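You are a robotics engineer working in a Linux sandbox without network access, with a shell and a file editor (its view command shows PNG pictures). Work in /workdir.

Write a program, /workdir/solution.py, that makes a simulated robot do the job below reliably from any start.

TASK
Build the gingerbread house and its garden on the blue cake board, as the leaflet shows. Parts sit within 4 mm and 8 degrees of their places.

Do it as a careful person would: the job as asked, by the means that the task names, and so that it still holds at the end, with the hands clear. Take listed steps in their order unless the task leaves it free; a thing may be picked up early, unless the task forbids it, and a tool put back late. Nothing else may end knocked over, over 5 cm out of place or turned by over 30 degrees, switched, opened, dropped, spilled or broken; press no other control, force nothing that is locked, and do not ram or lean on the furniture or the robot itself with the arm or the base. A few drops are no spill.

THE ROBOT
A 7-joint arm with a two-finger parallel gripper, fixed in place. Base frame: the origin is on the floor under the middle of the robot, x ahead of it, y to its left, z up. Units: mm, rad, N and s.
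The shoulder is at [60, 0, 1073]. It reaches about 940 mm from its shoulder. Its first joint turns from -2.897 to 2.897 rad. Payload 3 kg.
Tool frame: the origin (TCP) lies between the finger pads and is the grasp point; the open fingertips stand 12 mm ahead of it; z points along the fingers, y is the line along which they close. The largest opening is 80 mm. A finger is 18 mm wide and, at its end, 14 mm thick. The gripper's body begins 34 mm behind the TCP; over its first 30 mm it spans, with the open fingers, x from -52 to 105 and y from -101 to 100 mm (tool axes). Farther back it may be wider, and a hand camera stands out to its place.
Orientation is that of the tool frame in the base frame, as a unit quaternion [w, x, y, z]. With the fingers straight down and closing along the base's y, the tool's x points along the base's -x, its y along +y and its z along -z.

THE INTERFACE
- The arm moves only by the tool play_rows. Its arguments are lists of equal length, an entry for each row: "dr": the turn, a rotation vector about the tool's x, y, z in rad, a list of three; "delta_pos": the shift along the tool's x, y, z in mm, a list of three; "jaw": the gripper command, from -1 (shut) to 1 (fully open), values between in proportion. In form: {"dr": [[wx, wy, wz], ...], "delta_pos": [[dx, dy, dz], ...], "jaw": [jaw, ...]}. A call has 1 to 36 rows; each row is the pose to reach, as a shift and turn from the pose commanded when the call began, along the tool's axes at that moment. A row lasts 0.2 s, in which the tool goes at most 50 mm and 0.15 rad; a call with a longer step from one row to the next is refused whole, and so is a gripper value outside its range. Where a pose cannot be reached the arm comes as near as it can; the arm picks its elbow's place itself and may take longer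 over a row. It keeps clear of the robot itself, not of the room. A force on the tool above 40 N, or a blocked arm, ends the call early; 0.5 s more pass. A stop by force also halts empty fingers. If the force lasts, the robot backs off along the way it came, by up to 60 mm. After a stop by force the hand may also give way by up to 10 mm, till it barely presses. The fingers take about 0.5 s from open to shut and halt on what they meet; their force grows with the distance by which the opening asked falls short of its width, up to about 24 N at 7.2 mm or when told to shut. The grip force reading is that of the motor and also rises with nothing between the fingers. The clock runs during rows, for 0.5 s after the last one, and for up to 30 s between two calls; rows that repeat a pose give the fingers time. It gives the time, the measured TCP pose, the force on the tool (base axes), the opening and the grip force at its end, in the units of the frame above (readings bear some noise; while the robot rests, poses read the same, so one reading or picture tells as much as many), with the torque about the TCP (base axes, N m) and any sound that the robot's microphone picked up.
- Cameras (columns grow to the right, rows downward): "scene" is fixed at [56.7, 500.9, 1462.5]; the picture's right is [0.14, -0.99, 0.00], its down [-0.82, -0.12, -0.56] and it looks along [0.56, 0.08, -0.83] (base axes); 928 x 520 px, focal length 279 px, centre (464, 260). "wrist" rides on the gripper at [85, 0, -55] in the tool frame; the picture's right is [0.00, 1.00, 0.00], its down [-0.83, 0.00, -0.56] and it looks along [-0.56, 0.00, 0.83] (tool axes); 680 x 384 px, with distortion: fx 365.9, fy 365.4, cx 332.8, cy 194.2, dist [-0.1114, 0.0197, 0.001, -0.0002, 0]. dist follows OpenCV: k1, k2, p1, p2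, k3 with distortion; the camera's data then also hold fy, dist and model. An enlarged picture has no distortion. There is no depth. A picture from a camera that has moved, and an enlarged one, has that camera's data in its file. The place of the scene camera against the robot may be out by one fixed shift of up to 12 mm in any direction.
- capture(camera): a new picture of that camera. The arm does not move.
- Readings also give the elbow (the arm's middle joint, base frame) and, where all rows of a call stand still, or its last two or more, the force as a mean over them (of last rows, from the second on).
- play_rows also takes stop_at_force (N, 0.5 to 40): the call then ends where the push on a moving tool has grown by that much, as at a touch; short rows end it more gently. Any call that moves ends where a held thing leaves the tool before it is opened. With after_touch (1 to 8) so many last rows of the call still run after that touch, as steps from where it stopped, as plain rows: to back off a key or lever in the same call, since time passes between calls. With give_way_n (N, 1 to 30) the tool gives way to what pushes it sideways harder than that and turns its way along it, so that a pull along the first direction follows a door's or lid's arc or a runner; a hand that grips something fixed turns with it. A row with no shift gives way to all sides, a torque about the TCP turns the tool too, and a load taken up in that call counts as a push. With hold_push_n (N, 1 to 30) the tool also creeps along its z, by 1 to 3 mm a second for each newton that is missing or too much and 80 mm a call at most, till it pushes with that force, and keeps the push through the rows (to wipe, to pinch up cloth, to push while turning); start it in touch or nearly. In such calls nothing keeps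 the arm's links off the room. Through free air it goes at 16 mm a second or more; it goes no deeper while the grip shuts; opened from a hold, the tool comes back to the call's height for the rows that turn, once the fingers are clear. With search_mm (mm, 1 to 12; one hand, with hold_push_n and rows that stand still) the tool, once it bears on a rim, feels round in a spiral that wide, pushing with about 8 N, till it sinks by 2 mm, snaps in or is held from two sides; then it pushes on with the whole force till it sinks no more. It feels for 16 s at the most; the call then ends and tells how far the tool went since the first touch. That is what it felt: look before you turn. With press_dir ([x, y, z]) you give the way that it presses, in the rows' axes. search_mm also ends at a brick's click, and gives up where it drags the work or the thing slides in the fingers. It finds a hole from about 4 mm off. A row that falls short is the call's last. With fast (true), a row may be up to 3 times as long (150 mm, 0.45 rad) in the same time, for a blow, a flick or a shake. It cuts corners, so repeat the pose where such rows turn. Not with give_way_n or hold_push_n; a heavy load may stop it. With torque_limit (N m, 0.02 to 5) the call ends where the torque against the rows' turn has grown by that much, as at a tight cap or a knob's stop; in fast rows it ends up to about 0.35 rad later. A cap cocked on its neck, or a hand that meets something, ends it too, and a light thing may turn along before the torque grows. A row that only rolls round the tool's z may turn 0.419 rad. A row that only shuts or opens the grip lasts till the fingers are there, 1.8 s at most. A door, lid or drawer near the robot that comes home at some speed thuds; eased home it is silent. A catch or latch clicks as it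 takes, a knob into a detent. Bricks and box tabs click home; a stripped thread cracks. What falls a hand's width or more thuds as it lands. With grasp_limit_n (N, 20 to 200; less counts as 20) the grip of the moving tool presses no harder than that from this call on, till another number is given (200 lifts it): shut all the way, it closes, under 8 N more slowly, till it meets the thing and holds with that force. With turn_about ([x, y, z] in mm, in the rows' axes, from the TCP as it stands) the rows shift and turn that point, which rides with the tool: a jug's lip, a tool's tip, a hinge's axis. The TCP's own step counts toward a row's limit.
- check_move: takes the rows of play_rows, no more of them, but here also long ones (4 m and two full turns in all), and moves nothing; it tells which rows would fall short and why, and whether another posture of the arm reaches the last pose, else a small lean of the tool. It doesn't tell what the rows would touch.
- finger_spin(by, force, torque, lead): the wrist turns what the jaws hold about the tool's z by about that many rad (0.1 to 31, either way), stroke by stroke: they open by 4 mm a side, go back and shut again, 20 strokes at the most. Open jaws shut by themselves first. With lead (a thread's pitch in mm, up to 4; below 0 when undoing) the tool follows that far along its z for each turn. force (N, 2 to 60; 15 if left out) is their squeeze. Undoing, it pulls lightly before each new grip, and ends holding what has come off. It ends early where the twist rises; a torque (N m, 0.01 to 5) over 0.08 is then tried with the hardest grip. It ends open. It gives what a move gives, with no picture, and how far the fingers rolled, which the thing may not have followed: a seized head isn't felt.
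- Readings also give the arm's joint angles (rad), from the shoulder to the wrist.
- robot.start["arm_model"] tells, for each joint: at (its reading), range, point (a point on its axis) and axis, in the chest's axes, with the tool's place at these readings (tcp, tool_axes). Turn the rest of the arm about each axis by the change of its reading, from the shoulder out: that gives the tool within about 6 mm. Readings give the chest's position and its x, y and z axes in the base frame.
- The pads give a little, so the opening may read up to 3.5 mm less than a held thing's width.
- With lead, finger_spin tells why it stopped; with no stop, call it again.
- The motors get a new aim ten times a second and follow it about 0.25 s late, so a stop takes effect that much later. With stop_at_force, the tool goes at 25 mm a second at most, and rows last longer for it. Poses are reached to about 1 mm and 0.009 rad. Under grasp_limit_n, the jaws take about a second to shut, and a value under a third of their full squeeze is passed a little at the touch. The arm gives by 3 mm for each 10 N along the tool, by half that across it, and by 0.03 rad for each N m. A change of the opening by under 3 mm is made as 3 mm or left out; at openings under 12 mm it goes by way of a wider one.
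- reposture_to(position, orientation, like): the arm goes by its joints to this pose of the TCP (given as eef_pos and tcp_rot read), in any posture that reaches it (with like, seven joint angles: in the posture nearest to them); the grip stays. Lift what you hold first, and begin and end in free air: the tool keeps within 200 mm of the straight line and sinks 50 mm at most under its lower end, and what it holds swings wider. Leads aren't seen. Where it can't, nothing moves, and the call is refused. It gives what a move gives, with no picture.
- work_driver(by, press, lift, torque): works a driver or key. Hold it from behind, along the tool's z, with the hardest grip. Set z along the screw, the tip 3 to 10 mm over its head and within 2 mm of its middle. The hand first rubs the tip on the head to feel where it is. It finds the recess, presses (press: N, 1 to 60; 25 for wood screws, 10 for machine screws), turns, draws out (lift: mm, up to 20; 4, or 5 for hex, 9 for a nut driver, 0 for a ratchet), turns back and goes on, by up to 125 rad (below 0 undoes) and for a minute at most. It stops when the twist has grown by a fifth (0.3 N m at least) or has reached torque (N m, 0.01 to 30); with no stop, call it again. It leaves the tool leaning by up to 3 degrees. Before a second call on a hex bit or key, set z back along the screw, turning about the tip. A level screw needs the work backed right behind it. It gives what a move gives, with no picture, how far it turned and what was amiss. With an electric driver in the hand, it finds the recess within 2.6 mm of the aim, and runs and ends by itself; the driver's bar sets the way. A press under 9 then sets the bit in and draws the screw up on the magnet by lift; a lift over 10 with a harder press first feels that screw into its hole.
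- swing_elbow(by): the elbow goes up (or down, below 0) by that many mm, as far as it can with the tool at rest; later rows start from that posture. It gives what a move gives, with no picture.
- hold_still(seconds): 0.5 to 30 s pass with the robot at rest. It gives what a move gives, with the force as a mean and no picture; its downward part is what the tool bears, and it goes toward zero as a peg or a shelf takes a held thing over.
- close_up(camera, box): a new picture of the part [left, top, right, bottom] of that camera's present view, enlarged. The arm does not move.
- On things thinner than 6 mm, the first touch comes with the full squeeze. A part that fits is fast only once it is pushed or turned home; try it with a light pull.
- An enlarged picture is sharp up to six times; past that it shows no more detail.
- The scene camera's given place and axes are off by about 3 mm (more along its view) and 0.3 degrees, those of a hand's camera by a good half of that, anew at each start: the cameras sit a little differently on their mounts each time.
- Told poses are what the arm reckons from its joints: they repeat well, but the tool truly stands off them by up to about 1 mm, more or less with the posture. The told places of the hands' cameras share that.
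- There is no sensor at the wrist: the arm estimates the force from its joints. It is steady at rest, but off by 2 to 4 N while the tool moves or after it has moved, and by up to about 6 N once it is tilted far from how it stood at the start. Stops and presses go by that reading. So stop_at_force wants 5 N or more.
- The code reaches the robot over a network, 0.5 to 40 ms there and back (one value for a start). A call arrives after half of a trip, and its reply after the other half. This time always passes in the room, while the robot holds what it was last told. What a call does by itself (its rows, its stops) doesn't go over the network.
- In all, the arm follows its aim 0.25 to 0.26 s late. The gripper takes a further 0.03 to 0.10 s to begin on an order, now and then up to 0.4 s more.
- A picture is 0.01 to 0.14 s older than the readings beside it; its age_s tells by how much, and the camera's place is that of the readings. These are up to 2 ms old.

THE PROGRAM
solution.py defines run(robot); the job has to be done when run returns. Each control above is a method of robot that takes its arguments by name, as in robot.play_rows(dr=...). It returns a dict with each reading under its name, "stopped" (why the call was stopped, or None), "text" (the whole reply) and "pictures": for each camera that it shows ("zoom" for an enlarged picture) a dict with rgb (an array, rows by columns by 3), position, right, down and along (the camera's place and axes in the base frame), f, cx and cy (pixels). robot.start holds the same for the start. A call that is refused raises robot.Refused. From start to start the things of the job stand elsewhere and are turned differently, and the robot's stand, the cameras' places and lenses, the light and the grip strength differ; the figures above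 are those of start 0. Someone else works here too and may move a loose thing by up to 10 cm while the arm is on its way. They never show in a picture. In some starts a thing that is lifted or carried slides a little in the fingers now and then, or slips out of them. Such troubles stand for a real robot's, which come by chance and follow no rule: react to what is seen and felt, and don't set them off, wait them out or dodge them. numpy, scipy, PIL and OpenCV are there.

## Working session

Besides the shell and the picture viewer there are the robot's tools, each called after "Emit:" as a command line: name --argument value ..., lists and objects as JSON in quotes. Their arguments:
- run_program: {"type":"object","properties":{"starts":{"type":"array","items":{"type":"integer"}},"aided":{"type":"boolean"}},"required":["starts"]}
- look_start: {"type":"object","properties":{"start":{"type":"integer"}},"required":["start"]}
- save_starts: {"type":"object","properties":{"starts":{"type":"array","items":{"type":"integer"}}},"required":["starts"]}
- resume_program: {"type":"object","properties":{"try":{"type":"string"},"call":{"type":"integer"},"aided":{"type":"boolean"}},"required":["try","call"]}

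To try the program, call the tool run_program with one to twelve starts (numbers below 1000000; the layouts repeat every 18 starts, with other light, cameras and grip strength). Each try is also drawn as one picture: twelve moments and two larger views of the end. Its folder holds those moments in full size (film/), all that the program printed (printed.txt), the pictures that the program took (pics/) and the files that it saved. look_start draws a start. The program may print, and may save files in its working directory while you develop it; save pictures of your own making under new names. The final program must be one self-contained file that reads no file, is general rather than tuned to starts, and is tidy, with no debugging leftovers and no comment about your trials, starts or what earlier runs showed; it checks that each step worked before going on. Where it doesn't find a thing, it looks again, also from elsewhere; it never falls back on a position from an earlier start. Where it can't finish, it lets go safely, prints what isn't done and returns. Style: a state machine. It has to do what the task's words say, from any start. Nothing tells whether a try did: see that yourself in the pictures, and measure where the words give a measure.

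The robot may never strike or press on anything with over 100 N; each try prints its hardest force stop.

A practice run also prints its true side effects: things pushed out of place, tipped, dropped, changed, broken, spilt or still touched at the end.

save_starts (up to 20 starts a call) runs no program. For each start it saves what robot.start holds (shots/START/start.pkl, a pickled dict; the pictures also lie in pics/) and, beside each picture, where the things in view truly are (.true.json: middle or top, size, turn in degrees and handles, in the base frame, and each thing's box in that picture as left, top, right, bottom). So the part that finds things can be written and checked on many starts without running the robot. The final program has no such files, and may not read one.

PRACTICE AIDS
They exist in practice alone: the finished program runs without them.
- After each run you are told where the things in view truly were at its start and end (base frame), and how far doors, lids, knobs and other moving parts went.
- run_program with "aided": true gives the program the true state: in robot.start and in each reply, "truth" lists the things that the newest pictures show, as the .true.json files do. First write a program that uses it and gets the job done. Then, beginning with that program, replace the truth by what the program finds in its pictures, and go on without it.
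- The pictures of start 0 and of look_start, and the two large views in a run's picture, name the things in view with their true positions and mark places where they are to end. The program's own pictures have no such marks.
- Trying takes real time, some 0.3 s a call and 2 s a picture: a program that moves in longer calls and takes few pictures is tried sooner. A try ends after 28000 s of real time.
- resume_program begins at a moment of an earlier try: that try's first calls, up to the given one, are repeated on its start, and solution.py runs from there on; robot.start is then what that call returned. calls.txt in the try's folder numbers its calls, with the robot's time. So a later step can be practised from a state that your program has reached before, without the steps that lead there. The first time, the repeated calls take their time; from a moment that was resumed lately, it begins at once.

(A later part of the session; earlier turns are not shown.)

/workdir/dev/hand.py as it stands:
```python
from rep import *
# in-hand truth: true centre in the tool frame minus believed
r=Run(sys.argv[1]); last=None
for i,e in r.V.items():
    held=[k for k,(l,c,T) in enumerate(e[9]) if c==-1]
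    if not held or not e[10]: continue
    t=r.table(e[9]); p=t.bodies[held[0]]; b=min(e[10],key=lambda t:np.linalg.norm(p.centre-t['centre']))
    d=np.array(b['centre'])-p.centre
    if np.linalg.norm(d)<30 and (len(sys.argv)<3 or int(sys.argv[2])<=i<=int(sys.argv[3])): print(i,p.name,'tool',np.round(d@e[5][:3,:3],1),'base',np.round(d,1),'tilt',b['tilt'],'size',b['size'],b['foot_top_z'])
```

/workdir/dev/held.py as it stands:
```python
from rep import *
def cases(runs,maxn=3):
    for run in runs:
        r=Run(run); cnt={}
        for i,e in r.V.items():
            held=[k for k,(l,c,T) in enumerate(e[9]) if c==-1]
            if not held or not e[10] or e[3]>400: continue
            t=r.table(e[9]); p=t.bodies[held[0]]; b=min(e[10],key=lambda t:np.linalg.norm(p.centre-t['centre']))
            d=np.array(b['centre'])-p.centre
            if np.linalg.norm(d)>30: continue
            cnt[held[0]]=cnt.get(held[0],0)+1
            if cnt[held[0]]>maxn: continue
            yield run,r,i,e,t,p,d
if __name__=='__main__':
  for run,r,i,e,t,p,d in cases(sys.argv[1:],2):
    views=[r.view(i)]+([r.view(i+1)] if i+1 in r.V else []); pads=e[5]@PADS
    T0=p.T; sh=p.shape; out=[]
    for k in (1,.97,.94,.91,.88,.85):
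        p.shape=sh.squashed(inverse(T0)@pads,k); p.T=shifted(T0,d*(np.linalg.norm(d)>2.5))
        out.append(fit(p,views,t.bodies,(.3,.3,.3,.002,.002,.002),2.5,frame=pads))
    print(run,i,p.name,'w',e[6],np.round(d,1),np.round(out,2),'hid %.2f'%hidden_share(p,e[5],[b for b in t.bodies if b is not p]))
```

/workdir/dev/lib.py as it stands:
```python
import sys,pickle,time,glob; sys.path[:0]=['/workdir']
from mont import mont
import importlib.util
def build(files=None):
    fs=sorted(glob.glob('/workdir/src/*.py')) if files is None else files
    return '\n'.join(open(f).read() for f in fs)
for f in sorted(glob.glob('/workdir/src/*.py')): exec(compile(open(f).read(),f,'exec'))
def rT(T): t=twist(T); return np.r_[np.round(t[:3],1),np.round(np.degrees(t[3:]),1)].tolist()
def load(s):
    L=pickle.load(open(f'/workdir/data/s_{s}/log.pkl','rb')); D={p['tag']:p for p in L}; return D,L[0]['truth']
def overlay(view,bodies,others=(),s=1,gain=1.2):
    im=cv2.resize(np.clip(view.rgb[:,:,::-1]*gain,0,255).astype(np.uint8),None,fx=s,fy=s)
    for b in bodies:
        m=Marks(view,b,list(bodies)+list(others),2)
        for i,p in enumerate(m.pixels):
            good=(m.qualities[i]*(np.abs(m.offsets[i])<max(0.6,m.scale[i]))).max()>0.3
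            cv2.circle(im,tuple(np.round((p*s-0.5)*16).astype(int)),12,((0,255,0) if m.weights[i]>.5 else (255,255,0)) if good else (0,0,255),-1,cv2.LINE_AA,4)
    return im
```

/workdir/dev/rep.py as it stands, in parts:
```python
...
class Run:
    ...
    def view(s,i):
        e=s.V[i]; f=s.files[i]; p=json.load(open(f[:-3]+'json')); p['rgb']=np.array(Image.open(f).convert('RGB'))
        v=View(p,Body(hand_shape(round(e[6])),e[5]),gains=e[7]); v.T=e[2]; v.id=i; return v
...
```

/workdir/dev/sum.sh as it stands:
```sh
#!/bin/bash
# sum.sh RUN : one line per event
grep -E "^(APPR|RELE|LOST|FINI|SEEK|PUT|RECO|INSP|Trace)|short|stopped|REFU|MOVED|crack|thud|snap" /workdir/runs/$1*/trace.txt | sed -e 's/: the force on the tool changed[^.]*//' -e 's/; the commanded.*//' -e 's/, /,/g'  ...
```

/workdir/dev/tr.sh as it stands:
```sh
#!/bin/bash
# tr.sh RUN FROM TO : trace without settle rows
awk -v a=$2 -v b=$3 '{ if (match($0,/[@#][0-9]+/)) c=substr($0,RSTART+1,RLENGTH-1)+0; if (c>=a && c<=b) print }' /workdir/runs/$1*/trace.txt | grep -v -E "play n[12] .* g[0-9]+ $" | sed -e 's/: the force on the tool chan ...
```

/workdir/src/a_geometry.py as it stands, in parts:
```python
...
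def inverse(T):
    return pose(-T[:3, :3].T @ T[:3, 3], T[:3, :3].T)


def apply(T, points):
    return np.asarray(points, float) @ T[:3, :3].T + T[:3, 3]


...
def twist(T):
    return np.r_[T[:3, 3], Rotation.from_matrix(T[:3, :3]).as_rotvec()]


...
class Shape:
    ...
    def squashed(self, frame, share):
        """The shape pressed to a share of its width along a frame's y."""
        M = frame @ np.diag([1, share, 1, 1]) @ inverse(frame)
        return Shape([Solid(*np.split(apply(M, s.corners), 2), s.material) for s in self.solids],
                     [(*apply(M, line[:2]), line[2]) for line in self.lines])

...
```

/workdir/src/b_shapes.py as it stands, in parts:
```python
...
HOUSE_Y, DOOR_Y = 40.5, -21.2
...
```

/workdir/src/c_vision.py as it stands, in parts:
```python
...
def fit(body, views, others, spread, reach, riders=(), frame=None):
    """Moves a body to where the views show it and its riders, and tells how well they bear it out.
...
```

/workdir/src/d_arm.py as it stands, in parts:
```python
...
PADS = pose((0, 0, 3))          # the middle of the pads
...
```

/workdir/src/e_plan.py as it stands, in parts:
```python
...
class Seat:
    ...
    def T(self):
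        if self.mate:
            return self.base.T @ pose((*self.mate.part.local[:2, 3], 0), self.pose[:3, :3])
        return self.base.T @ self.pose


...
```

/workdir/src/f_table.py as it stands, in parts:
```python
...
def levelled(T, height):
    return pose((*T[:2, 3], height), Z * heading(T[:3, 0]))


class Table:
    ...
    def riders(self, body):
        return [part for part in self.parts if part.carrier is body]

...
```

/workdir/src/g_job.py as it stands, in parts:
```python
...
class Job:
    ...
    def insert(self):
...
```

Emit:
run_program --starts '[1,2,3,5]' --aided true

```text
start 1: the program ran to its end; ended at 738 s after 498 calls; force stops 0; side effects: house roof1 broken; picture: runs/020_start1/film.png
truly, at the start (base frame, mm): cake board middle [573.0, 422.0, 754.0], turned -43.0 degrees; gingerbread gable middle [399.0, 647.0, 802.0], turned -44.0 degrees; gingerbread wall middle [308.0, 661.0, 779.0], turned -44.0 degrees; gingerbread roof middle [779.0, 256.0, 757.0], turned -52.0 degrees; dark tree biscuit middle [217.0, 601.0, 785.0], turned -44.0 degrees; pale tree biscuit middle [254.0, 640.0, 789.0], turned -44.0 degrees; fence wafer middle [180.0, 563.0, 767.0], turned -44.0 degrees; candy stick middle [339.0, 485.0, 778.0], turned -44.0 degrees; gingerbread gable middle [407.0, 713.0, 802.0], turned -44.0 degrees; gingerbread wall middle [389.0, 584.0, 779.0], turned -44.0 degrees; gingerbread roof middle [847.0, 170.0, 757.0], turned -52.0 degrees; dark tree biscuit middle [282.0, 539.0, 785.0], turned -44.0 degrees; pale tree biscuit middle [319.0, 577.0, 789.0], turned -44.0 degrees; fence wafer middle [246.0, 501.0, 767.0], turned -44.0 degrees; candy stick middle [375.0, 524.0, 778.0], turned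 -44.0 degrees; chocolate door middle [302.0, 447.0, 773.0], turned -44.0 degrees
truly, at the end (base frame, mm): cake board middle [573.0, 422.0, 754.0], turned -43.0 degrees; gingerbread gable middle [572.0, 422.0, 806.0], turned -43.0 degrees; gingerbread wall middle [563.0, 488.0, 783.0], turned -133.0 degrees; gingerbread roof middle [631.0, 423.0, 843.0], turned -43.0 degrees; dark tree biscuit middle [478.0, 477.0, 789.0], turned 46.0 degrees; pale tree biscuit middle [634.0, 332.0, 793.0], turned 137.0 degrees; fence wafer middle [181.0, 563.0, 767.0], turned -44.0 degrees; candy stick middle [339.0, 485.0, 778.0], turned -44.0 degrees; gingerbread gable middle [629.0, 482.0, 806.0], turned -43.0 degrees; gingerbread wall middle [638.0, 416.0, 783.0], turned -134.0 degrees; gingerbread roof middle [572.0, 485.0, 842.0], turned 137.0 degrees; dark tree biscuit middle [634.0, 331.0, 789.0], turned 47.0 degrees; pale tree biscuit middle [477.0, 477.0, 793.0], turned 136.0 degrees; fence wafer middle [246.0, 501.0, 767.0], turned -44.0 degrees; candy stick middle [375.0, 524.0, 778.0], turned -44.0 degrees; chocolate door middle [559.0, 406.0, 777.0], turned 137.0 degrees
Not done: orange gumdrop, yellow gumdrop, fence, fence, candy stick, candy stick
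real 949 s, sim 738 s, calls 498

start 2: the program ran to its end; ended at 77 s after 35 calls; force stops 0; side effects: none; picture: runs/020_start2/film.png
truly, at the start (base frame, mm): cake board middle [502.0, 350.0, 754.0], turned -53.0 degrees; gingerbread gable middle [330.0, 578.0, 802.0], turned -48.0 degrees; gingerbread wall middle [239.0, 598.0, 779.0], turned -48.0 degrees; gingerbread roof middle [718.0, 219.0, 757.0], turned -43.0 degrees; dark tree biscuit middle [145.0, 544.0, 785.0], turned -48.0 degrees; pale tree biscuit middle [184.0, 580.0, 789.0], turned -48.0 degrees; fence wafer middle [106.0, 508.0, 767.0], turned -48.0 degrees; candy stick middle [259.0, 420.0, 778.0], turned -48.0 degrees; gingerbread gable middle [342.0, 643.0, 802.0], turned -48.0 degrees; gingerbread wall middle [315.0, 515.0, 779.0], turned -48.0 degrees; gingerbread roof middle [798.0, 144.0, 757.0], turned -43.0 degrees; dark tree biscuit middle [206.0, 478.0, 785.0], turned -48.0 degrees; pale tree biscuit middle [245.0, 513.0, 789.0], turned -48.0 degrees; fence wafer middle [167.0, 442.0, 767.0], turned -48.0 degrees; candy stick middle [298.0, 456.0, 778.0], turned -48.0 degrees; chocolate door middle [219.0, 384.0, 773.0], turned -48.0 degrees
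truly, at the end (base frame, mm): cake board middle [502.0, 350.0, 754.0], turned -53.0 degrees; gingerbread gable middle [331.0, 578.0, 803.0], turned -48.0 degrees; gingerbread wall middle [239.0, 598.0, 779.0], turned -48.0 degrees; gingerbread roof middle [718.0, 219.0, 757.0], turned -43.0 degrees; dark tree biscuit middle [145.0, 544.0, 785.0], turned -48.0 degrees; pale tree biscuit middle [184.0, 580.0, 789.0], turned -48.0 degrees; fence wafer middle [106.0, 508.0, 767.0], turned -48.0 degrees; candy stick middle [259.0, 420.0, 778.0], turned -48.0 degrees; gingerbread gable middle [342.0, 643.0, 802.0], turned -48.0 degrees; gingerbread wall middle [315.0, 515.0, 779.0], turned -48.0 degrees; gingerbread roof middle [798.0, 144.0, 757.0], turned -43.0 degrees; dark tree biscuit middle [206.0, 478.0, 785.0], turned -48.0 degrees; pale tree biscuit middle [245.0, 513.0, 789.0], turned -48.0 degrees; fence wafer middle [167.0, 442.0, 767.0], turned -48.0 degrees; candy stick middle [298.0, 456.0, 778.0], turned -48.0 degrees; chocolate door middle [219.0, 384.0, 773.0], turned -48.0 degrees
Not done: gable, gable, wall, wall, door, roof, roof, chimney, dark tree, dark tree, pale tree, pale tree, orange gumdrop, purple gumdrop, yellow gumdrop, fence, fence, candy stick, candy stick
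real 111 s, sim 77 s, calls 35

start 3: the program ran to its end; ended at 737 s after 500 calls; force stops 0; side effects: none; picture: runs/020_start3/film.png
truly, at the start (base frame, mm): cake board middle [477.0, 347.0, 754.0], turned -44.0 degrees; gingerbread gable middle [325.0, 592.0, 802.0], turned -44.0 degrees; gingerbread wall middle [233.0, 607.0, 779.0], turned -44.0 degrees; gingerbread roof middle [706.0, 198.0, 757.0], turned -50.0 degrees; dark tree biscuit middle [142.0, 548.0, 785.0], turned -44.0 degrees; pale tree biscuit middle [179.0, 586.0, 789.0], turned -44.0 degrees; fence wafer middle [105.0, 510.0, 767.0], turned -44.0 degrees; candy stick middle [263.0, 431.0, 778.0], turned -44.0 degrees; gingerbread gable middle [333.0, 658.0, 802.0], turned -44.0 degrees; gingerbread wall middle [314.0, 529.0, 779.0], turned -44.0 degrees; gingerbread roof middle [777.0, 114.0, 757.0], turned -50.0 degrees; dark tree biscuit middle [207.0, 485.0, 785.0], turned -44.0 degrees; pale tree biscuit middle [244.0, 523.0, 789.0], turned -44.0 degrees; fence wafer middle [170.0, 447.0, 767.0], turned -44.0 degrees; candy stick middle [300.0, 469.0, 778.0], turned -44.0 degrees; chocolate door middle [226.0, 393.0, 773.0], turned -44.0 degrees
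truly, at the end (base frame, mm): cake board middle [477.0, 347.0, 754.0], turned -44.0 degrees; gingerbread gable middle [471.0, 341.0, 806.0], turned -44.0 degrees; gingerbread wall middle [470.0, 410.0, 783.0], turned -134.0 degrees; gingerbread roof middle [463.0, 444.0, 809.0], turned -172.0 degrees; dark tree biscuit middle [537.0, 255.0, 789.0], turned 46.0 degrees; pale tree biscuit middle [382.0, 404.0, 793.0], turned 136.0 degrees; fence wafer middle [105.0, 510.0, 767.0], turned -44.0 degrees; candy stick middle [263.0, 431.0, 778.0], turned -44.0 degrees; gingerbread gable middle [568.0, 442.0, 758.0], turned -43.0 degrees; gingerbread wall middle [534.0, 376.0, 775.0], turned -105.0 degrees; gingerbread roof middle [567.0, 348.0, 800.0], turned -79.0 degrees; dark tree biscuit middle [383.0, 404.0, 789.0], turned 46.0 degrees; pale tree biscuit middle [537.0, 256.0, 793.0], turned 136.0 degrees; fence wafer middle [170.0, 447.0, 767.0], turned -44.0 degrees; candy stick middle [300.0, 469.0, 778.0], turned -44.0 degrees; chocolate door middle [462.0, 331.0, 777.0], turned 136.0 degrees
Not done: orange gumdrop, yellow gumdrop, fence, fence, candy stick, candy stick
real 950 s, sim 737 s, calls 500

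start 5: the program ran to its end; ended at 273 s after 190 calls; force stops 0; side effects: none; picture: runs/020_start5/film.png
truly, at the start (base frame, mm): cake board middle [506.0, 340.0, 754.0], turned -39.0 degrees; gingerbread gable middle [330.0, 578.0, 802.0], turned -45.0 degrees; gingerbread wall middle [239.0, 594.0, 779.0], turned -45.0 degrees; gingerbread roof middle [710.0, 194.0, 757.0], turned -48.0 degrees; dark tree biscuit middle [147.0, 536.0, 785.0], turned -45.0 degrees; pale tree biscuit middle [185.0, 573.0, 789.0], turned -45.0 degrees; fence wafer middle [110.0, 499.0, 767.0], turned -45.0 degrees; candy stick middle [266.0, 417.0, 778.0], turned -45.0 degrees; gingerbread gable middle [339.0, 643.0, 802.0], turned -45.0 degrees; gingerbread wall middle [318.0, 515.0, 779.0], turned -45.0 degrees; gingerbread roof middle [783.0, 112.0, 757.0], turned -48.0 degrees; dark tree biscuit middle [211.0, 472.0, 785.0], turned -45.0 degrees; pale tree biscuit middle [248.0, 510.0, 789.0], turned -45.0 degrees; fence wafer middle [173.0, 435.0, 767.0], turned -45.0 degrees; candy stick middle [303.0, 455.0, 778.0], turned -45.0 degrees; chocolate door middle [228.0, 380.0, 773.0], turned -45.0 degrees
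truly, at the end (base frame, mm): cake board middle [506.0, 340.0, 754.0], turned -39.0 degrees; gingerbread gable middle [505.0, 339.0, 806.0], turned -39.0 degrees; gingerbread wall middle [492.0, 404.0, 783.0], turned -129.0 degrees; gingerbread roof middle [710.0, 194.0, 757.0], turned -48.0 degrees; dark tree biscuit middle [147.0, 536.0, 785.0], turned -45.0 degrees; pale tree biscuit middle [185.0, 573.0, 789.0], turned -45.0 degrees; fence wafer middle [110.0, 499.0, 767.0], turned -45.0 degrees; candy stick middle [266.0, 417.0, 778.0], turned -45.0 degrees; gingerbread gable middle [558.0, 403.0, 806.0], turned -39.0 degrees; gingerbread wall middle [572.0, 338.0, 783.0], turned -130.0 degrees; gingerbread roof middle [783.0, 112.0, 757.0], turned -48.0 degrees; dark tree biscuit middle [211.0, 472.0, 785.0], turned -45.0 degrees; pale tree biscuit middle [248.0, 510.0, 789.0], turned -45.0 degrees; fence wafer middle [173.0, 435.0, 767.0], turned -45.0 degrees; candy stick middle [303.0, 455.0, 778.0], turned -45.0 degrees; chocolate door middle [493.0, 323.0, 778.0], turned 141.0 degrees
Not done: door, roof, roof, chimney, dark tree, dark tree, pale tree, pale tree, orange gumdrop, purple gumdrop, yellow gumdrop, fence, fence, candy stick, candy stick
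real 376 s, sim 272 s, calls 190
```

```bash
cd /workdir; dev/tr.sh 020_start2 25 40; echo; dev/tr.sh 020_start5 168 200; echo; dev/sum.sh 020_start3 | cut -c1-100
```

```text
APPROACH @25 t40 real96 gable grip [0 0 87.0|0 0 180.0] open 21/21 drop 0 try 0
   #26 play n3 d[0,0,0] f[0.4,-1.1,-0.1] w20.8 g0 
   #28 play n19 d[-190.1,-86.1,139.9] f[-1.5,0,0.1] w20.8 g0 
  fit rack [29] 0.71 [0.5 -0.1 0.5|0 0 0]
  fit gable [29] 0.97 [-0.3 0 0|-0.1 0 0] err[0.5,-1.3,0.9] 0 t0
GRASP @29 t68 real101 
  fit gable [29,31] 0.98 [0.2 -0.1 0|0 0 0] err[0.7,-1.6,1.0] 0 t0
   #32 play n14 d[0,-0.1,41.0] f[0.2,-0.1,0.5] w20.8 g0 
   #33 play n3 d[0,0,0] f[0.2,-0.2,0.7] w6.3 g12 
LIFT @33 t74 real107 
   #34 play n6 d[0,0.1,-16.0] f[-0.4,0,-1.5] w6.3 g12 
   #35 play n2 d[0,0,-24.6] f[-0.2,0,0.1] w2.3 g0 stopped in row 2: the held thing left the tool; the commanded pose is now the measured one
LOST @35 t77 real111 
FINISH @35 t77 real111 

   #168 play n6 d[6.0,0,-14.8] f[1.5,-0.7,-2.1] w29.0 g19 
CARRY @169 t251 real344 
   #171 play n24 d[-64.2,-113.6,-24.6] f[-0.2,-0.2,-1.3] w29.0 g20 
   #172 play n24 d[117.3,-62.7,-1.3] f[-1.9,1.9,-0.6] w29.0 g20 
  held door [173,174] as 0.60 best 0.60   err[-0.3,-0.2,1.3] -0 t1
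  fit board [173] 0.77 [0.4 0.3 0.6|0 0 0] err[0.4,-0.6,1.3] -0 t0
INSERT @174 t262 real359 
   #175 play n6 d[-8.0,0,20.2] f[-0.5,0.8,0.1] w29.0 g20 
  held door [176,177] as 00 best 00   err[-0.1,0.1,1.3] -0 t1
  fit board [176] 0.77 [-0.1 -0.1 0.9|0 0 0] err[0.2,-0.6,1.5] -0 t0
   #180 play n10 d[-5.2,0,13.0] f[-0.8,-1.1,5.1] w29.0 g20 
RELEASE @180 t268 real369 door off [-0.4 -0.1 0.1|-0.5 0.2 0.3]
   #181 play n3 d[0,0,0] f[-0.1,0.3,0.7] w43.9 g0 
   #182 play n10 d[14.3,0.1,-35.3] f[-0.7,-0.4,-1.2] w43.9 g0 
CHECK @182 t272 real373 door off [0 0 0|0 0 0]
   short row 3,4,5,6 (row 3: joint 7 at its end (1 is at the shoulder); short by 4.0 mm and 0.209 rad; another posture of the arm reaches th
   short row 3,4,5,6 (row 3: joint 7 at its end (1 is at the shoulder); short by 8.0 mm and 0.192 rad; another posture of the arm reaches th
   short row 3,4,5,6 (row 3: joint 7 at its end (1 is at the shoulder); short by 8.0 mm and 0.628 rad; another posture of the arm reaches th
   short row 3,4,5,6 (row 3: joint 7 at its end (1 is at the shoulder); short by 20.0 mm and 0.646 rad; another posture of the arm reaches t
   short row 3,4,5,6,7 (row 3: joint 7 at its end (1 is at the shoulder); short by 5.0 mm and 0.436 rad; another posture of the arm reaches 
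   short row 3,4,5,6,7 (row 3: joint 7 at its end (1 is at the shoulder); short by 12.0 mm and 0.454 rad; another posture of the arm reaches
   short row 3,4,5,6 (row 3: joint 7 at its end (1 is at the shoulder); short by 6.0 mm and 0.419 rad; another posture of the arm reaches th
   short row 3,4,5,6 (row 3: joint 7 at its end (1 is at the shoulder); short by 15.0 mm and 0.419 rad; another posture of the arm reaches t
FINISH @190 t272 real376 

APPROACH @26 t42 gable grip [0 0 87.0|0 0 180.0] open 21/21 drop 0 try 0
RELEASE @45 t91 gable off [0.1 0.4 0.7|0.1 -0.1 -0.1]
APPROACH @52 t99 gable grip [0 0 87.0|0 0 180.0] open 21/21 drop 0 try 0
RELEASE @71 t126 gable off [0.5 -0.1 0.9|-0.2 0 -0.1]
APPROACH @78 t134 wall grip [0 0 45.0|0 0 180.0] open 21/21 drop 0 try 0
   #115 play n13 d[0.1,0,48.2] f[-1.0,-3.8,3.3] w6.1 g15 STOP 12
   #122 play n12 d[0,0,17.4] f[-0.9,0.2,0.8] w6.1 g16 STOP 8
   #128 play n14 d[0,0,20.0] f[-1.3,-1.0,0.9] w6.1 g15 STOP 8
RELEASE @134 t202 wall off [0.3 -0.2 0.7|-0.2 0.1 -0.1]
APPROACH @142 t212 wall grip [0 0 45.0|0 0 180.0] open 21/21 drop 0 try 0
RELEASE @169 t253 wall off [0.4 0.3 0.9|0.1 -0.1 -0.2]
APPROACH @176 t261 door grip [0 4.6 35.9|-9.4 9.4 89.6] open 44/44 drop 0 try 0
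   #202 play n10 d[-3.0,0,14.3] f[-0.7,-0.1,0.9] w29.2 g14 STOP 10
RELEASE @202 t297 door off [0 -0.1 0|-0.1 0.1 0.2]
APPROACH @210 t312 roof grip [7.7 0 23.4|-18.8 0 179.0] open 42/42 drop 0 try 0
  held roof [238] as 0.57 best 0.69 MOVED [-0.7 -0.4 -0.7|0.3 -2.5 -0.2]  err[1.0,-1.5,0.6] -1 t40
RELEASE @243 t357 roof off [0.6 -0.1 0.9|-0.4 -0.4 0]
APPROACH @250 t364 roof grip [8.3 0 21.0|0 0 0] open 42/42 drop 0 try 0
RELEASE @275 t409 roof off [0.1 0.4 -0.6|0.2 0.2 -0.3]
APPROACH @282 t416 chimney grip [0 0 35.0|0 0 180.0] open 40/40 drop 0 try 0
RELEASE @302 t444 chimney off [-0.4 0.3 -2.5|0.2 -0.2 0.2]
APPROACH @309 t451 dark tree grip [0 0 54.0|0 0 90.0] open 48/48 drop 0 try 0
RELEASE @332 t484 dark tree off [0.6 -0.3 -0.3|-0.2 -0.1 0]
APPROACH @339 t491 dark tree grip [0 0.6 53.9|-9.4 9.4 89.6] open 48/48 drop 0 try 0
   #362 play n11 d[-3.4,0,15.7] f[-2.0,-0.4,1.7] w33.5 g9 STOP 11
RELEASE @362 t526 dark tree off [0.3 0.7 0.3|0.2 -0.1 0]
APPROACH @369 t532 pale tree grip [0 1.1 54.8|-17.3 -17.3 -88.8] open 48/42 drop 0 try 0
RELEASE @407 t588 pale tree off [-0.2 -0.3 0|-0.1 -0.1 0]
APPROACH @414 t595 pale tree grip [0 1.1 54.8|-17.3 -17.3 -88.8] open 48/42 drop 0 try 0
   #448 play n11 d[6.0,0,14.8] f[-1.5,-1.9,-0.3] w33.1 g7 STOP 8
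   #451 play n14 d[7.5,-0.1,18.5] f[-3.2,-1.2,-1.2] w33.1 g7 STOP 14
   #457 play n11 d[5.8,0,14.4] f[-1.1,0.4,-0.3] w33.3 g6 STOP 6
RELEASE @462 t668 pale tree off [0.5 0.5 0.7|0 -0.1 -0.2]
APPROACH @469 t676 purple gumdrop grip [0.8 0.8 18.3|-25.8 -10.7 -133.0] open 34/34 drop 3.0 try 0
RELEASE @494 t731 purple gumdrop off [0.5 -0.2 2.9|-0.2 -0.1 0.1]
FINISH @500 t737 
```

```bash
cd /workdir; dev/sum.sh 020_start1 | cut -c1-100 | grep -v short; dev/tr.sh 020_start1 488 500 | cut -c1-170 | tail -20
```

```text
APPROACH @24 t41 gable grip [0 0 87.0|0 0 180.0] open 21/21 drop 0 try 0
RELEASE @45 t92 gable off [0.1 0.2 0.2|0.2 0.1 -0.3]
APPROACH @52 t100 gable grip [0.6 0 86.9|18.8 0 179.0] open 21/21 drop 0 try 0
RELEASE @74 t130 gable off [-0.1 0.6 1.2|0.1 0.1 0.3]
APPROACH @81 t139 wall grip [0 0 45.0|0 0 180.0] open 21/21 drop 0 try 0
RELEASE @112 t180 wall off [0.4 -0.4 -0.4|-0.1 0 -0.3]
APPROACH @120 t190 wall grip [0 0 45.0|0 0 180.0] open 21/21 drop 0 try 0
  held wall [137] as 0.81 best 0.97 MOVED [-0.1 0.1 12.0|0 0.8 0]  err[-1.6,-0.3,1.2] -0 t1
RELEASE @148 t231 wall off [-0.4 -0.4 1.4|0 0.2 0.1]
APPROACH @156 t241 door grip [0 4.6 35.9|-9.4 9.4 89.6] open 44/44 drop 0 try 0
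   #181 play n10 d[-2.9,0,13.9] f[2.0,-1.4,2.4] w28.9 g18 STOP 6
   #185 play n14 d[-4.1,0,19.6] f[0,-1.3,1.7] w28.9 g19 STOP 14
   #194 play n10 d[-3.0,0,14.1] f[-0.8,-0.6,1.4] w28.9 g19 STOP 7
   #199 play n10 d[-3.1,0.1,14.4] f[-0.7,0.4,1.1] w28.9 g18 STOP 7
   #208 play n10 d[-2.9,0,14.0] f[-0.9,1.8,3.4] w28.9 g19 STOP 10
RELEASE @208 t301 door off [-0.7 0.7 0.8|0.3 -0.1 0]
APPROACH @216 t317 roof grip [7.2 0 23.3|-34.3 0 176.7] open 42/42 drop 0 try 0
RELEASE @242 t354 roof off [-0.2 0.3 0.3|0 -0.1 -0.1]
APPROACH @249 t360 roof grip [8.3 -0.6 23.4|9.4 -9.4 89.6] open 39/39 drop 0 try 0
  held roof [264] as 0.32 best 0.61 MOVED [-3.2 0.2 3.5|0 -4.7 0.2]  err[-2.0,-3.0,-1.7] -0 t38
RELEASE @271 t402 roof off [0.4 0 -1.1|0 -0.2 0.3]
APPROACH @278 t410 chimney grip [0 0 35.0|0 0 0] open 40/40 drop 0 try 0
RELEASE @301 t446 chimney off [0.5 -0.8 0.1|0 -0.3 0.4]
APPROACH @308 t454 dark tree grip [0 0 54.0|0 0 90.0] open 48/48 drop 0 try 0
RELEASE @328 t484 dark tree off [-0.1 -0.2 0|0.1 0.2 0.2]
APPROACH @335 t491 dark tree grip [0 0.6 53.9|-9.4 9.4 89.6] open 48/48 drop 0 try 0
RELEASE @362 t530 dark tree off [0.5 0.5 0.3|0.2 0 -0.3]
APPROACH @369 t537 pale tree grip [0 1.1 54.8|-17.3 -17.3 -88.8] open 48/42 drop 0 try 0
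  held pale tree [397] as 0.48 best 0.74 MOVED [-0.9 0.8 -3.1|-0.2 -1.4 0.1]  err[-2.7,-0.6,1.5] 0 t
   #410 play n11 d[5.5,0.1,14.5] f[-0.1,0,1.3] w33.4 g8 STOP 6
   #413 play n14 d[7.1,0.1,18.7] f[2.2,0.8,2.1] w33.1 g7 STOP 13
  held pale tree [416] as 0.37 best 0.91 MOVED [-1.4 -0.9 -3.8|0.1 -1.4 0]  err[-2.3,-0.8,1.8] -0 t1
RELEASE @419 t610 pale tree off [0.2 -0.1 1.2|-0.2 0.2 -0.1]
APPROACH @426 t618 pale tree grip [0 1.1 54.8|-17.3 -17.3 -88.8] open 48/42 drop 0 try 0
  held pale tree [445] as 0.71 best 0.93 MOVED [-1.4 0.2 0|0 -2.3 0]  err[-1.0,0.6,0.9] 1 t3
RELEASE @458 t672 pale tree off [-0.5 -0.4 0.5|0 -0.1 -0.1]
APPROACH @465 t679 purple gumdrop grip [1.0 0.4 18.3|-30.1 -6.0 -154.9] open 34/34 drop 3.0 try 0
RELEASE @491 t731 purple gumdrop off [-0.1 -0.3 2.9|0.2 -0.2 0.2]
FINISH @498 t738 
   #491 play n7 d[3.7,0,9.2] f[-0.5,0.9,1.2] w18.2 g4 
RELEASE @491 t731 real925 purple gumdrop off [-0.1 -0.3 2.9|0.2 -0.2 0.2]
   #492 play n3 d[0,0,0] f[0.8,-0.3,0.2] w33.4 g0 
   #493 play n7 d[-10.4,0.1,-25.5] f[0.7,0.6,-0.2] w33.4 g0 
CHECK @493 t734 real928 purple gumdrop off [0 0 0|0 0 0]
   #495 play n10 d[4.5,1.9,-104.7] f[0.1,-0.2,0.3] w33.4 g0 
   #496 swin n0 d[0] f[0.1,0.9,1.1] w33.4 g0 
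  fit board [497,498] 0.76 [0.3 0.8 0.5|0 0 0] err[-0.7,0.6,1.2] -0 t0
  fit purple gumdrop [497,498] 0.77 [-0.2 -0.6 1.1|0.7 0.7 -0.2]
  fit purple gumdrop [497,498] 0.72 [-0.5 -0.9 0.1|0 0 0]
CHOOSE @498 t738 real932 
FINISH @498 t738 real949 
```

```bash
cd /workdir; dev/tr.sh 020_start3 78 141 | cut -c1-120; cd dev; python3 hand.py 020_start3 100 135 | cut -c1-100
```

```text
APPROACH @78 t134 real189 wall grip [0 0 45.0|0 0 180.0] open 21/21 drop 0 try 0
   #79 play n3 d[0,0,0] f[-2.3,1.6,0.2] w21.2 g0 
   #81 play n15 d[-167.1,220.7,74.4] f[-1.5,-1.8,-0.2] w21.2 g0 
  fit rack [82,83] 0.76 [0.6 0.5 0.9|-0.1 0 0]
  fit wall [82,83] 0.81 [-0.1 0.1 0|0 0 -0.1] err[0,-1.3,0.8] -1 t0
GRASP @83 t140 real194 
   #84 play n3 d[0.6,-0.8,34.3] f[-0.9,0,0.3] w21.2 g0 
  fit wall [82,83,85] 0.83 [0 -0.1 0|0 0 0] err[0,-1.4,0.8] -1 t0
   #86 play n12 d[0,-0.1,36.0] f[-1.8,-0.5,1.7] w21.2 g0 
   #89 play n3 d[0,0,0] f[-1.4,-0.3,2.3] w6.1 g21 
LIFT @89 t148 real201 
   #90 play n6 d[0,0,-16.0] f[-2.0,0.2,-1.8] w6.1 g21 
CARRY @91 t150 real206 
   #93 play n27 d[294.2,-26.4,-55.8] f[-0.3,-0.3,0.4] w6.1 g21 
  held wall [94] as 0.93 best 0.94   err[-1.3,-1.0,0.8] -0 t0
  fit board [94] 0.84 [-0.9 0.8 0.4|0 0 0.1] err[-1.0,0.6,1.0] -0 t0
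INSERT @94 t156 real216 
   #95 play n6 d[0,0,21.4] f[0,-0.1,-0.4] w6.1 g21 
  held wall [96] as 0.94 best 0.95   err[-1.8,-0.6,0.8] -0 t0
  fit board [96] 0.86 [0.1 -0.5 0|0 0 0] err[-1.3,0.2,0.7] -0 t0
   #98 play n6 d[0,0,8.5] f[-1.0,-0.4,4.5] w5.9 g20 
  held wall [100] as 0.94 best 0.95   err[-1.3,-1.0,0.7] -0 t0
  fit board [100] 0.85 [0.1 0 0.4|0 0 0] err[-1.2,0.1,1.0] -0 t0
   #105 play n7 d[0,0,9.4] f[-0.2,-0.6,3.6] w5.9 g14 
  held wall [107] as 0.93 best 0.95   err[-0.9,-1.6,0.9] -0 t1
  fit board [107] 0.81 [-0.2 0.4 0.1|0 0 -0.1] err[-1.1,0.5,0.7] -0 t0
   #109 play n7 d[-0.1,0,9.2] f[0,-1.6,4.0] w6.1 g14 
  held wall [111] as 0.90 best 0.95   err[-2.1,-1.1,0.4] -0 t1
  fit board [111] 0.85 [0.2 -0.1 0.2|0 0 0.1] err[-1.0,0.2,0.8] -0 t0
   #114 play n6 d[0,0,8.5] f[-0.4,-2.2,2.8] w5.9 g15 
   #115 play n13 d[0.1,0,48.2] f[-1.0,-3.8,3.3] w6.1 g15 stopped in row 12
  held wall [116] as 0.90 best 0.91  
  fit board [116] 0.82 [0.2 0 0.5|0 0 0] err[-0.8,0.1,1.2] -0 t0
   #117 play n3 d[0.1,0,11.1] f[-1.5,-0.8,1.2] w6.1 g14 
   #122 play n12 d[0,0,17.4] f[-0.9,0.2,0.8] w6.1 g16 stopped in row 8
   #123 play n5 d[0,0.1,-17.5] f[-1.0,0.2,-0.8] w6.1 g14 
   #128 play n14 d[0,0,20.0] f[-1.3,-1.0,0.9] w6.1 g15 stopped in row 8
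  held wall [131] as 0.73 best 0.81  
  fit board [131] 0.77 [0.1 0.1 0.6|0 0 0] err[-0.7,0.2,1.2] -0 t0
   #134 play n12 d[0,0,17.6] f[-2.6,-0.8,5.6] w6.1 g15 
RELEASE @134 t202 real297 wall off [0.3 -0.2 0.7|-0.2 0.1 -0.1]
   #135 play n3 d[0,0,0] f[-1.1,-0.5,0.7] w21.1 g0 
   #136 play n10 d[0,0.1,-40.0] f[-1.0,-0.4,-1.2] w21.1 g0 
CHECK @136 t206 real301 wall off [0 0 0|0 0 0]
   #138 play n22 d[-0.7,45.1,-69.2] f[-1.3,-1.0,-0.6] w21.1 g0 
   #139 swin n0 d[0] f[-1.2,0.1,-0.7] w21.1 g0 
  fit board [140,141] 0.53 [-0.5 0.7 0.7|0 0 0.2] err[-0.6,1.0,1.3] -0 t0
  fit wall [140,141] 0.15 [0 -0.3 -0.6|-0.1 3.0 -2.7]
  fit wall [140,141] 0.12 [0.1 -0.1 0|0 0 0]
CHOOSE @141 t212 real308 
100 wall tool [-1.7 -0.3  0.7] base [ 1.3  1.  -0.7] tilt 0 size [74.0, 7.0, 58.0] [822.0, 880.0]
107 wall tool [-1.8  0.5  0.9] base [ 0.9  1.6 -0.9] tilt 1 size [74.0, 7.0, 58.0] [822.0, 881.0]
111 wall tool [-2.3 -0.7  0.4] base [ 2.1  1.1 -0.4] tilt 1 size [74.0, 7.0, 58.0] [822.0, 881.0]
116 wall tool [-11.6   0.3  -6.8] base [7.9 8.4 6.9] tilt 45 size [74.0, 7.0, 58.0] [770.0, 863.0]
131 wall tool [-11.    0.3 -16.9] base [ 7.4  8.2 16.9] tilt 44 size [74.0, 7.0, 58.0] [769.0, 862.0
```

```bash
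cd /workdir/dev; python3 rep.py 020_start3 2 0.9 r96 96 r111 r116; cat > /tmp/t3.py <<'E'
import sys; sys.path.insert(0,'/workdir/dev')
from held import *
for run,r,i,e,t,p,d in cases(sys.argv[1:],2):
    views=[r.view(i)]+([r.view(i+1)] if i+1 in r.V else []); pads=e[5]@PADS
    T0=p.T; sh=p.shape; R=e[5][:3,:3]
    p.shape=sh.squashed(inverse(T0)@pads,0.95 if p.name in('roof','gable','wall') else 1)
    foot=T0[:3,3]
    s=fit(p,views,t.bodies,(1.5,.5,.3,.002,.003,.002),3,frame=pads); dh=(p.T[:3,3]-foot)@R
    B=t.board; B.T=levelled(B.T,754); B0=B.T
    s1=fit(B,views[:1],t.bodies,(2,2,.5,.001,.001,.013),4,t.riders(B)); B1=B.T
    s2=fit(B,views[:1],t.bodies,(2,2,2,.01,.01,.013),2.5,t.riders(B)); B2=B.T
    db=(apply(B2@inverse(B1),foot)-foot)@R
    print(run[-8:],i,p.name[:6].ljust(6),'held %.2f'%s,np.round(dh,1),'free-level',np.round(db,1),np.round(twist(inverse(B1)@B2)[3:5]*1000,1),'%.2f %.2f'%(s1,s2),'true',np.round(d@R,1))
E
python3 /tmp/t3.py 020_start3 020_start1 | awk 'NR%2==0'
```

```text
0_start3 41 gable  held 0.94 [0.5 0.6 0. ] free-level [ 0.  0. -0.] [0.3 1.2] 0.78 0.78 true [-0.6 -0.2  1. ]
0_start3 69 gable  held 0.98 [0.1 0.3 0. ] free-level [ 0.1 -0.1 -0.2] [1.2 0.7] 0.72 0.74 true [-1.3  0.   1. ]
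0_start3 96 wall   held 0.94 [-0.2  0.3  0. ] free-level [-0.   0.1 -0. ] [-1.  -1.2] 0.86 0.86 true [-1.7 -0.9  0.8]
0_start3 159 wall   held 0.95 [-0.   0.3  0. ] free-level [-0.   0.2  0. ] [-1.  -1.4] 0.60 0.60 true [-1.3 -0.5  0.5]
0_start3 198 door   held 0.00 [0. 0. 0.] free-level [ 0.   0.1 -0.1] [-1.5  0.4] 0.68 0.68 true [-0.8 -0.   0.8]
0_start3 230 roof   held 0.92 [-0.8 -0.2  0.3] free-level [ 0.2  0.  -0.1] [0.4 2.5] 0.52 0.52 true [-1.4 -0.2  1.3]
0_start3 269 roof   held 0.95 [-0.5 -0.1  0.6] free-level [ 0.3  0.1 -0.4] [2.2 0.5] 0.52 0.52 true [-0.4 -0.4  1.4]
0_start3 330 dark t held 0.72 [-0.4 -0.4 -0.2] free-level [ 0.1  0.  -0. ] [1.3 1.6] 0.50 0.50 true [-0.1 -0.8  0.5]
0_start3 358 dark t held 0.80 [-0.5  0.2 -0.1] free-level [ 0.3 -0.  -0.4] [3.3 2.6] 0.64 0.64 true [-1.1 -0.5  1. ]
0_start3 389 pale t held 0.92 [-1.  -0.  -0.1] free-level [ 0.2 -0.1 -0.4] [4.7 1.9] 0.52 0.52 true [-1.  -0.1  0.7]
0_start3 437 pale t held 0.92 [-0.7 -0.3  0.1] free-level [ 0.4 -0.  -0.2] [6.7 0.3] 0.50 0.50 true [-1.3 -0.4  1.7]
0_start1 43 gable  held 0.98 [ 0.2 -0.3  0. ] free-level [ 0.  0. -0.] [1.  0.4] 0.76 0.76 true [-0.3  0.   0.6]
0_start1 68 gable  held 0.98 [ 1.5 -0.2  0. ] free-level [0.  0.  0.1] [-1.   0.8] 0.81 0.81 true [-0.2 -0.3  1. ]
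0_start1 103 wall   held 0.96 [ 0.5 -0.1  0.1] free-level [-0.   0.1 -0.1] [-2.1 -1. ] 0.88 0.88 true [-0.8 -0.5  0.2]
0_start1 139 wall   held 0.96 [ 0.4 -0.3  0. ] free-level [-0.1  0.2  0. ] [-2.  -2.2] 0.83 0.83 true [-1.1 -1.2  1.5]
0_start1 177 door   held 0.00 [0. 0. 0.] free-level [-0.  -0.  -0.1] [-3.2 -0.5] 0.76 0.75 true [0.  1.3 2.7]
0_start1 235 roof   held 0.89 [-0.9 -0.   1.5] free-level [-0.   0.1 -0.2] [ 1.9 -1.7] 0.78 0.78 true [0.4 0.2 1. ]
0_start1 266 roof   held 0.64 [-0.3  0.2  0.2] free-level [ 0.3 -0.1 -0.1] [-3.7 -2.5] 0.76 0.77 true [ 3.4  0.4 -2. ]
0_start1 325 dark t held 0.68 [-0.2 -0.2  0.1] free-level [0.1 0.  0.1] [1.  3.5] 0.68 0.67 true [ 0.8 -0.   0.4]
0_start1 359 dark t held 0.80 [-0.5 -0.4  0. ] free-level [ 0.   0.  -0.1] [ 1.7 -2.3] 0.59 0.59 true [ 0.4 -0.   0.7]
0_start1 388 pale t held 0.60 [ 0.8 -0.9  0.1] free-level [-0.3 -0.1  0.3] [-3.6  1.7] 0.78 0.79 true [-1.5 -1.4  2.5]
0_start1 445 pale t held 0.91 [-2.3  0.2  0.2] free-level [ 0.1 -0.1 -0.3] [2.3 2.2] 0.70 0.71 true [-1.8 -1.   1.2]
```

View /workdir/m.png

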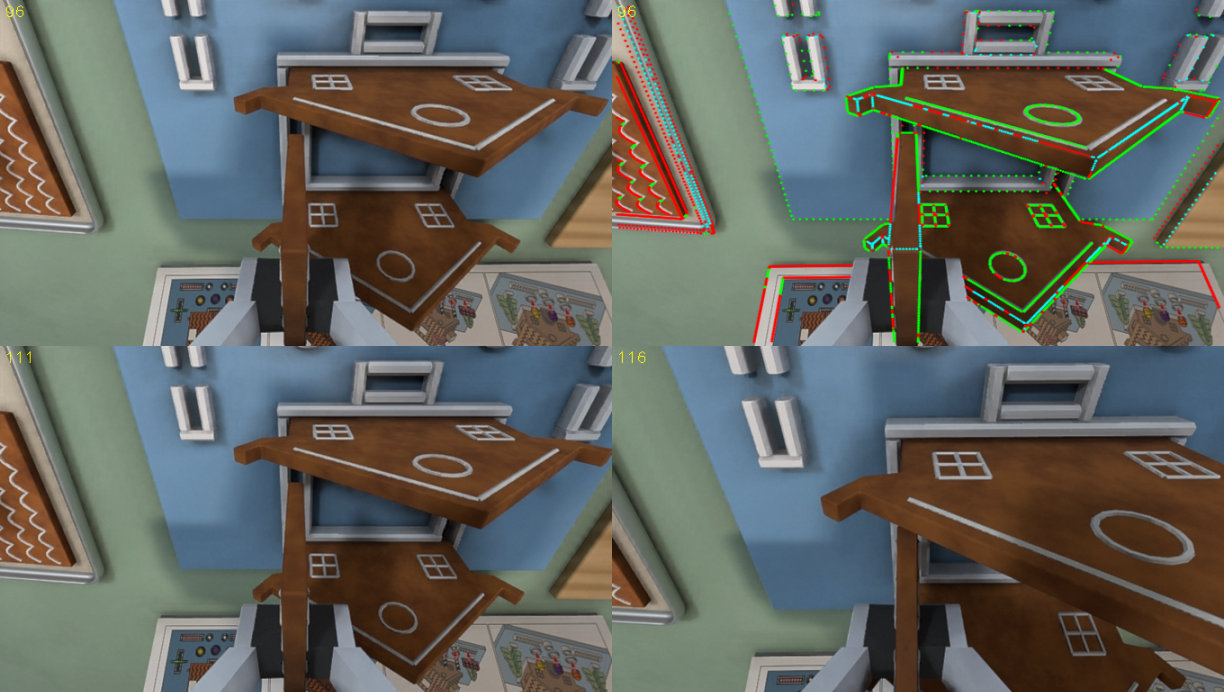

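```bash
cat > /tmp/t4.py <<'E'
import sys; sys.path.insert(0,'/workdir/dev')
from held import *
for run,r,i,e,t,p,d in cases(sys.argv[1:],3):
    if p.name!='wall': continue
    views=[r.view(i)]; B=t.board; B.T=levelled(B.T,754)
    s1=fit(B,views[:1],t.bodies,(2,2,.5,.001,.001,.013),4); out=''
    for g in t.riders(B):
        if g.name!='gable': continue
        a=g.local.copy(); s=fit(g,views,t.bodies,(1,1,.1,.02,.002,.01),3)
        y=lambda T:apply(T,[(0,0,0),(0,0,65)])[:,1]-HOUSE_Y
        out+=' | %.2f was %s now %s'%(s,np.round(y(a),1),np.round(y(g.local),1))
    print(run[-8:],i,out,'wall y %.1f'%((inverse(B.T)@p.T)[1,3]-HOUSE_Y))
E
cd /workdir/dev; python3 /tmp/t4.py 020_start3 020_start1 020_start5 017_start2;  grep -h "fit gable" ../runs/020_start3/trace.txt | tail -6
```

```text
0_start3 94  | 0.94 was [-41.9 -41.8] now [-42.2 -41.8] | 0.89 was [41.5 41.5] now [41.1 41. ] wall y -0.0
0_start3 96  | 0.96 was [-41.9 -41.8] now [-42.2 -41.8] | 0.88 was [41.5 41.5] now [41.2 40.7] wall y 0.5
0_start3 100  | 0.97 was [-41.9 -41.8] now [-42.1 -41.7] | 0.88 was [41.5 41.5] now [41.3 40.5] wall y 0.5
0_start3 157  | 0.88 was [-41.9 -41.8] now [-42.1 -42. ] | 0.06 was [41.5 41.5] now [42.2 43.5] wall y 1.3
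0_start3 159  | 0.95 was [-41.9 -41.8] now [-42.4 -41.8] | 0.08 was [41.5 41.5] now [41. 40.] wall y 1.8
0_start3 164  | 0.88 was [-41.9 -41.8] now [-41.8 -41.6] | 0.01 was [41.5 41.5] now [41.5 41.5] wall y 0.1
0_start1 101  | 0.96 was [-41.6 -41.7] now [-41.8 -41.5] | 0.92 was [41.9 42. ] now [42.1 42.1] wall y 0.4
0_start1 103  | 0.96 was [-41.6 -41.7] now [-41.6 -41.4] | 0.90 was [41.9 42. ] now [42.3 42. ] wall y 0.9
0_start1 110  | 0.91 was [-41.6 -41.7] now [-41.5 -41.4] | 0.75 was [41.9 42. ] now [41.9 42.2] wall y 0.1
0_start1 137  | 0.93 was [-41.6 -41.7] now [-41.5 -41.4] | 0.89 was [41.9 42. ] now [42.4 42.3] wall y 2.3
0_start1 139  | 0.94 was [-41.6 -41.7] now [-41.6 -41.5] | 0.88 was [41.9 42. ] now [42.5 42.2] wall y 2.0
0_start1 144  | 0.90 was [-41.6 -41.7] now [-41.6 -41.5] | 0.84 was [41.9 42. ] now [42.7 41.8] wall y 0.8
0_start5 100  | 0.96 was [-41.7 -41.8] now [-41.3 -41.6] | 0.92 was [42.  41.9] now [42.5 42.5] wall y 1.0
0_start5 102  | 0.97 was [-41.7 -41.8] now [-41.5 -41.5] | 0.91 was [42.  41.9] now [42.6 42.4] wall y 1.3
0_start5 108  | 0.93 was [-41.7 -41.8] now [-41.4 -41.6] | 0.77 was [42.  41.9] now [42.  42.1] wall y -0.2
0_start5 134  | 0.94 was [-41.7 -41.8] now [-41.5 -41.6] | 0.94 was [42.  41.9] now [42.6 42.5] wall y -0.1
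0_start5 136  | 0.96 was [-41.7 -41.8] now [-41.7 -41.7] | 0.88 was [42.  41.9] now [42.8 42.5] wall y -0.6
0_start5 144  | 0.91 was [-41.7 -41.8] now [-41.6 -41.7] | 0.84 was [42.  41.9] now [42.1 42.5] wall y 0.6
7_start2 102  | 0.91 was [-41.6 -41.6] now [-41.4 -41.3] | 0.85 was [41.8 41.8] now [42.  41.8] wall y -0.3
7_start2 105  | 0.93 was [-41.6 -41.6] now [-41.6 -41.2] | 0.84 was [41.8 41.8] now [42.1 41.8] wall y -0.4
7_start2 110  | 0.90 was [-41.6 -41.6] now [-41.3 -41.3] | 0.87 was [41.8 41.8] now [41.7 41.6] wall y -0.4
7_start2 142  | 0.89 was [-41.6 -41.6] now [-41.5 -41.3] | 0.85 was [41.8 41.8] now [41.8 41.9] wall y 1.7
7_start2 145  | 0.93 was [-41.6 -41.6] now [-41.7 -41.3] | 0.85 was [41.8 41.8] now [41.9 41.9] wall y 1.7
7_start2 151  | 0.89 was [-41.6 -41.6] now [-41.4 -41.3] | 0.86 was [41.8 41.8] now [41.9 41.7] wall y -0.2
  fit gable [50, 51] 0.87 [0.2 -0.4 0.9|0.0 0.1 -0.2] err[0.0, -1.1, 1.5] -0 t0
  fit gable [50, 51] 0.87 [-0.1 -0.1 0.2|-0.0 0.1 -0.2] err[0.1, -0.7, 0.8] -1 t0
  fit gable [56] 0.97 [0.1 -0.1 -0.0|-0.1 -0.0 0.0] err[0.3, -1.6, 1.8] -0 t0
  fit gable [56, 58] 0.97 [0.0 -0.0 0.0|-0.1 0.0 0.2] err[0.3, -1.6, 1.8] -0 t0
  fit gable [76, 77] 0.87 [0.3 -0.6 1.0|0.0 0.1 -0.2] err[0.3, -1.4, 1.5] -0 t0
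  fit gable [76, 77] 0.87 [0.0 -0.3 0.3|-0.0 0.1 -0.2] err[0.3, -1.0, 0.8] -1 t0
```

```bash
cd /workdir; dev/tr.sh 020_start1 385 419 | grep -v "fit board" | cut -c1-105 | sed 's/stopped in row/STOP/'; cd dev; python3 hand.py 020_start1 385 460 | cut -c1-90 | awk 'NR%2'; python3 hand.py 020_start3 385 462 | cut -c1-90 | awk 'NR%2'
```

```text
   #385 play n25 d[226.8,-94.5,-11.9] f[-1.6,-1.9,2.0] w33.1 g7 
  held pale tree [386] as 0.65 best 0.66   err[-2.1,0,1.9] -0 t4
INSERT @386 t567 real713 
   #387 play n6 d[8.1,0,20.0] f[0,0.4,0.9] w33.1 g6 
  held pale tree [388] as 0.62 best 0.63   err[-2.6,-0.7,1.7] 1 t4
   #391 play n6 d[3.3,0,8.1] f[-1.1,0.4,8.3] w33.1 g7 
  held pale tree [393] as 0.28 best 0.36   err[-2.1,-2.0,-1.2] 0 t6
   #395 play n6 d[3.2,0,8.0] f[-1.4,-1.6,8.5] w33.4 g8 
  held pale tree [397] as 0.48 best 0.74 MOVED [-0.9 0.8 -3.1|-0.2 -1.4 0.1]  err[-2.7,-0.6,1.5] 0 t4
   #400 play n6 d[3.0,0,7.8] f[0.9,-0.4,2.4] w33.4 g8 
   #401 play n7 d[9.3,0.1,24.6] f[0,0.7,1.3] w33.4 g8 
  held pale tree [402] as 0.72 best 0.73   err[-2.8,-1.1,1.2] 0 t3
   #405 play n7 d[3.2,0,8.5] f[1.1,0.2,2.7] w33.4 g8 
   #406 play n4 d[5.5,0.1,14.6] f[0.5,-0.5,2.8] w33.4 g7 
  held pale tree [407] as 0.67 best 0.69   err[-2.5,-0.9,2.1] 1 t2
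   #410 play n11 d[5.5,0.1,14.5] f[-0.1,0,1.3] w33.4 g8 STOP 6
   #411 play n4 d[-5.5,-0.1,-14.5] f[0.6,2.0,0] w33.4 g8 
   #413 play n14 d[7.1,0.1,18.7] f[2.2,0.8,2.1] w33.1 g7 STOP 13
  held pale tree [416] as 0.37 best 0.91 MOVED [-1.4 -0.9 -3.8|0.1 -1.4 0]  err[-2.3,-0.8,1.8] -0 t1
   #419 play n11 d[5.1,0,14.6] f[-0.3,-1.1,7.7] w33.4 g8 
RELEASE @419 t610 real788 pale tree off [0.2 -0.1 1.2|-0.2 0.2 -0.1]
386 pale tree tool [-0.7 -1.5  2.3] base [ 2.1  0.  -1.9] tilt 4 size [52.0, 6.0, 78.0] [8
393 pale tree tool [-3.2 -0.1  0. ] base [2.1 2.  1.2] tilt 6 size [52.0, 6.0, 78.0] [822.
402 pale tree tool [-2.2 -1.2  2.1] base [ 2.8  1.1 -1.2] tilt 3 size [52.0, 6.0, 78.0] [7
416 pale tree tool [-3.1 -2.  -1.2] base [3.1 0.4 2.2] tilt 1 size [52.0, 6.0, 78.0] [770.
445 pale tree tool [-1.8 -1.   1.2] base [ 2.1  0.9 -0.4] tilt 3 size [52.0, 6.0, 78.0] [8
455 pale tree tool [-0.7 -1.   1.3] base [ 1.5  0.1 -1. ] tilt 0 size [52.0, 6.0, 78.0] [7
387 pale tree tool [-1.6 -0.5  0.6] base [1.6 0.9 0. ] tilt 1 size [52.0, 6.0, 78.0] [848.
397 pale tree tool [-1.3 -0.   1.3] base [ 1.2  1.2 -0.8] tilt 1 size [52.0, 6.0, 78.0] [7
435 pale tree tool [-1.4  0.4  1.4] base [ 1.   1.6 -0.8] tilt 1 size [52.0, 6.0, 78.0] [8
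442 pale tree tool [-1.9 -0.4  1.4] base [ 1.9  1.3 -0.6] tilt 1 size [52.0, 6.0, 78.0] [7
454 pale tree tool [-0.8 -0.2  3. ] base [ 1.5  1.2 -2.4] tilt 1 size [52.0, 6.0, 78.0] [7
```

```bash
cd /workdir/dev; python3 rep.py 020_start1 2 0.9 388 393 407 416
```

```text
(no output)
```

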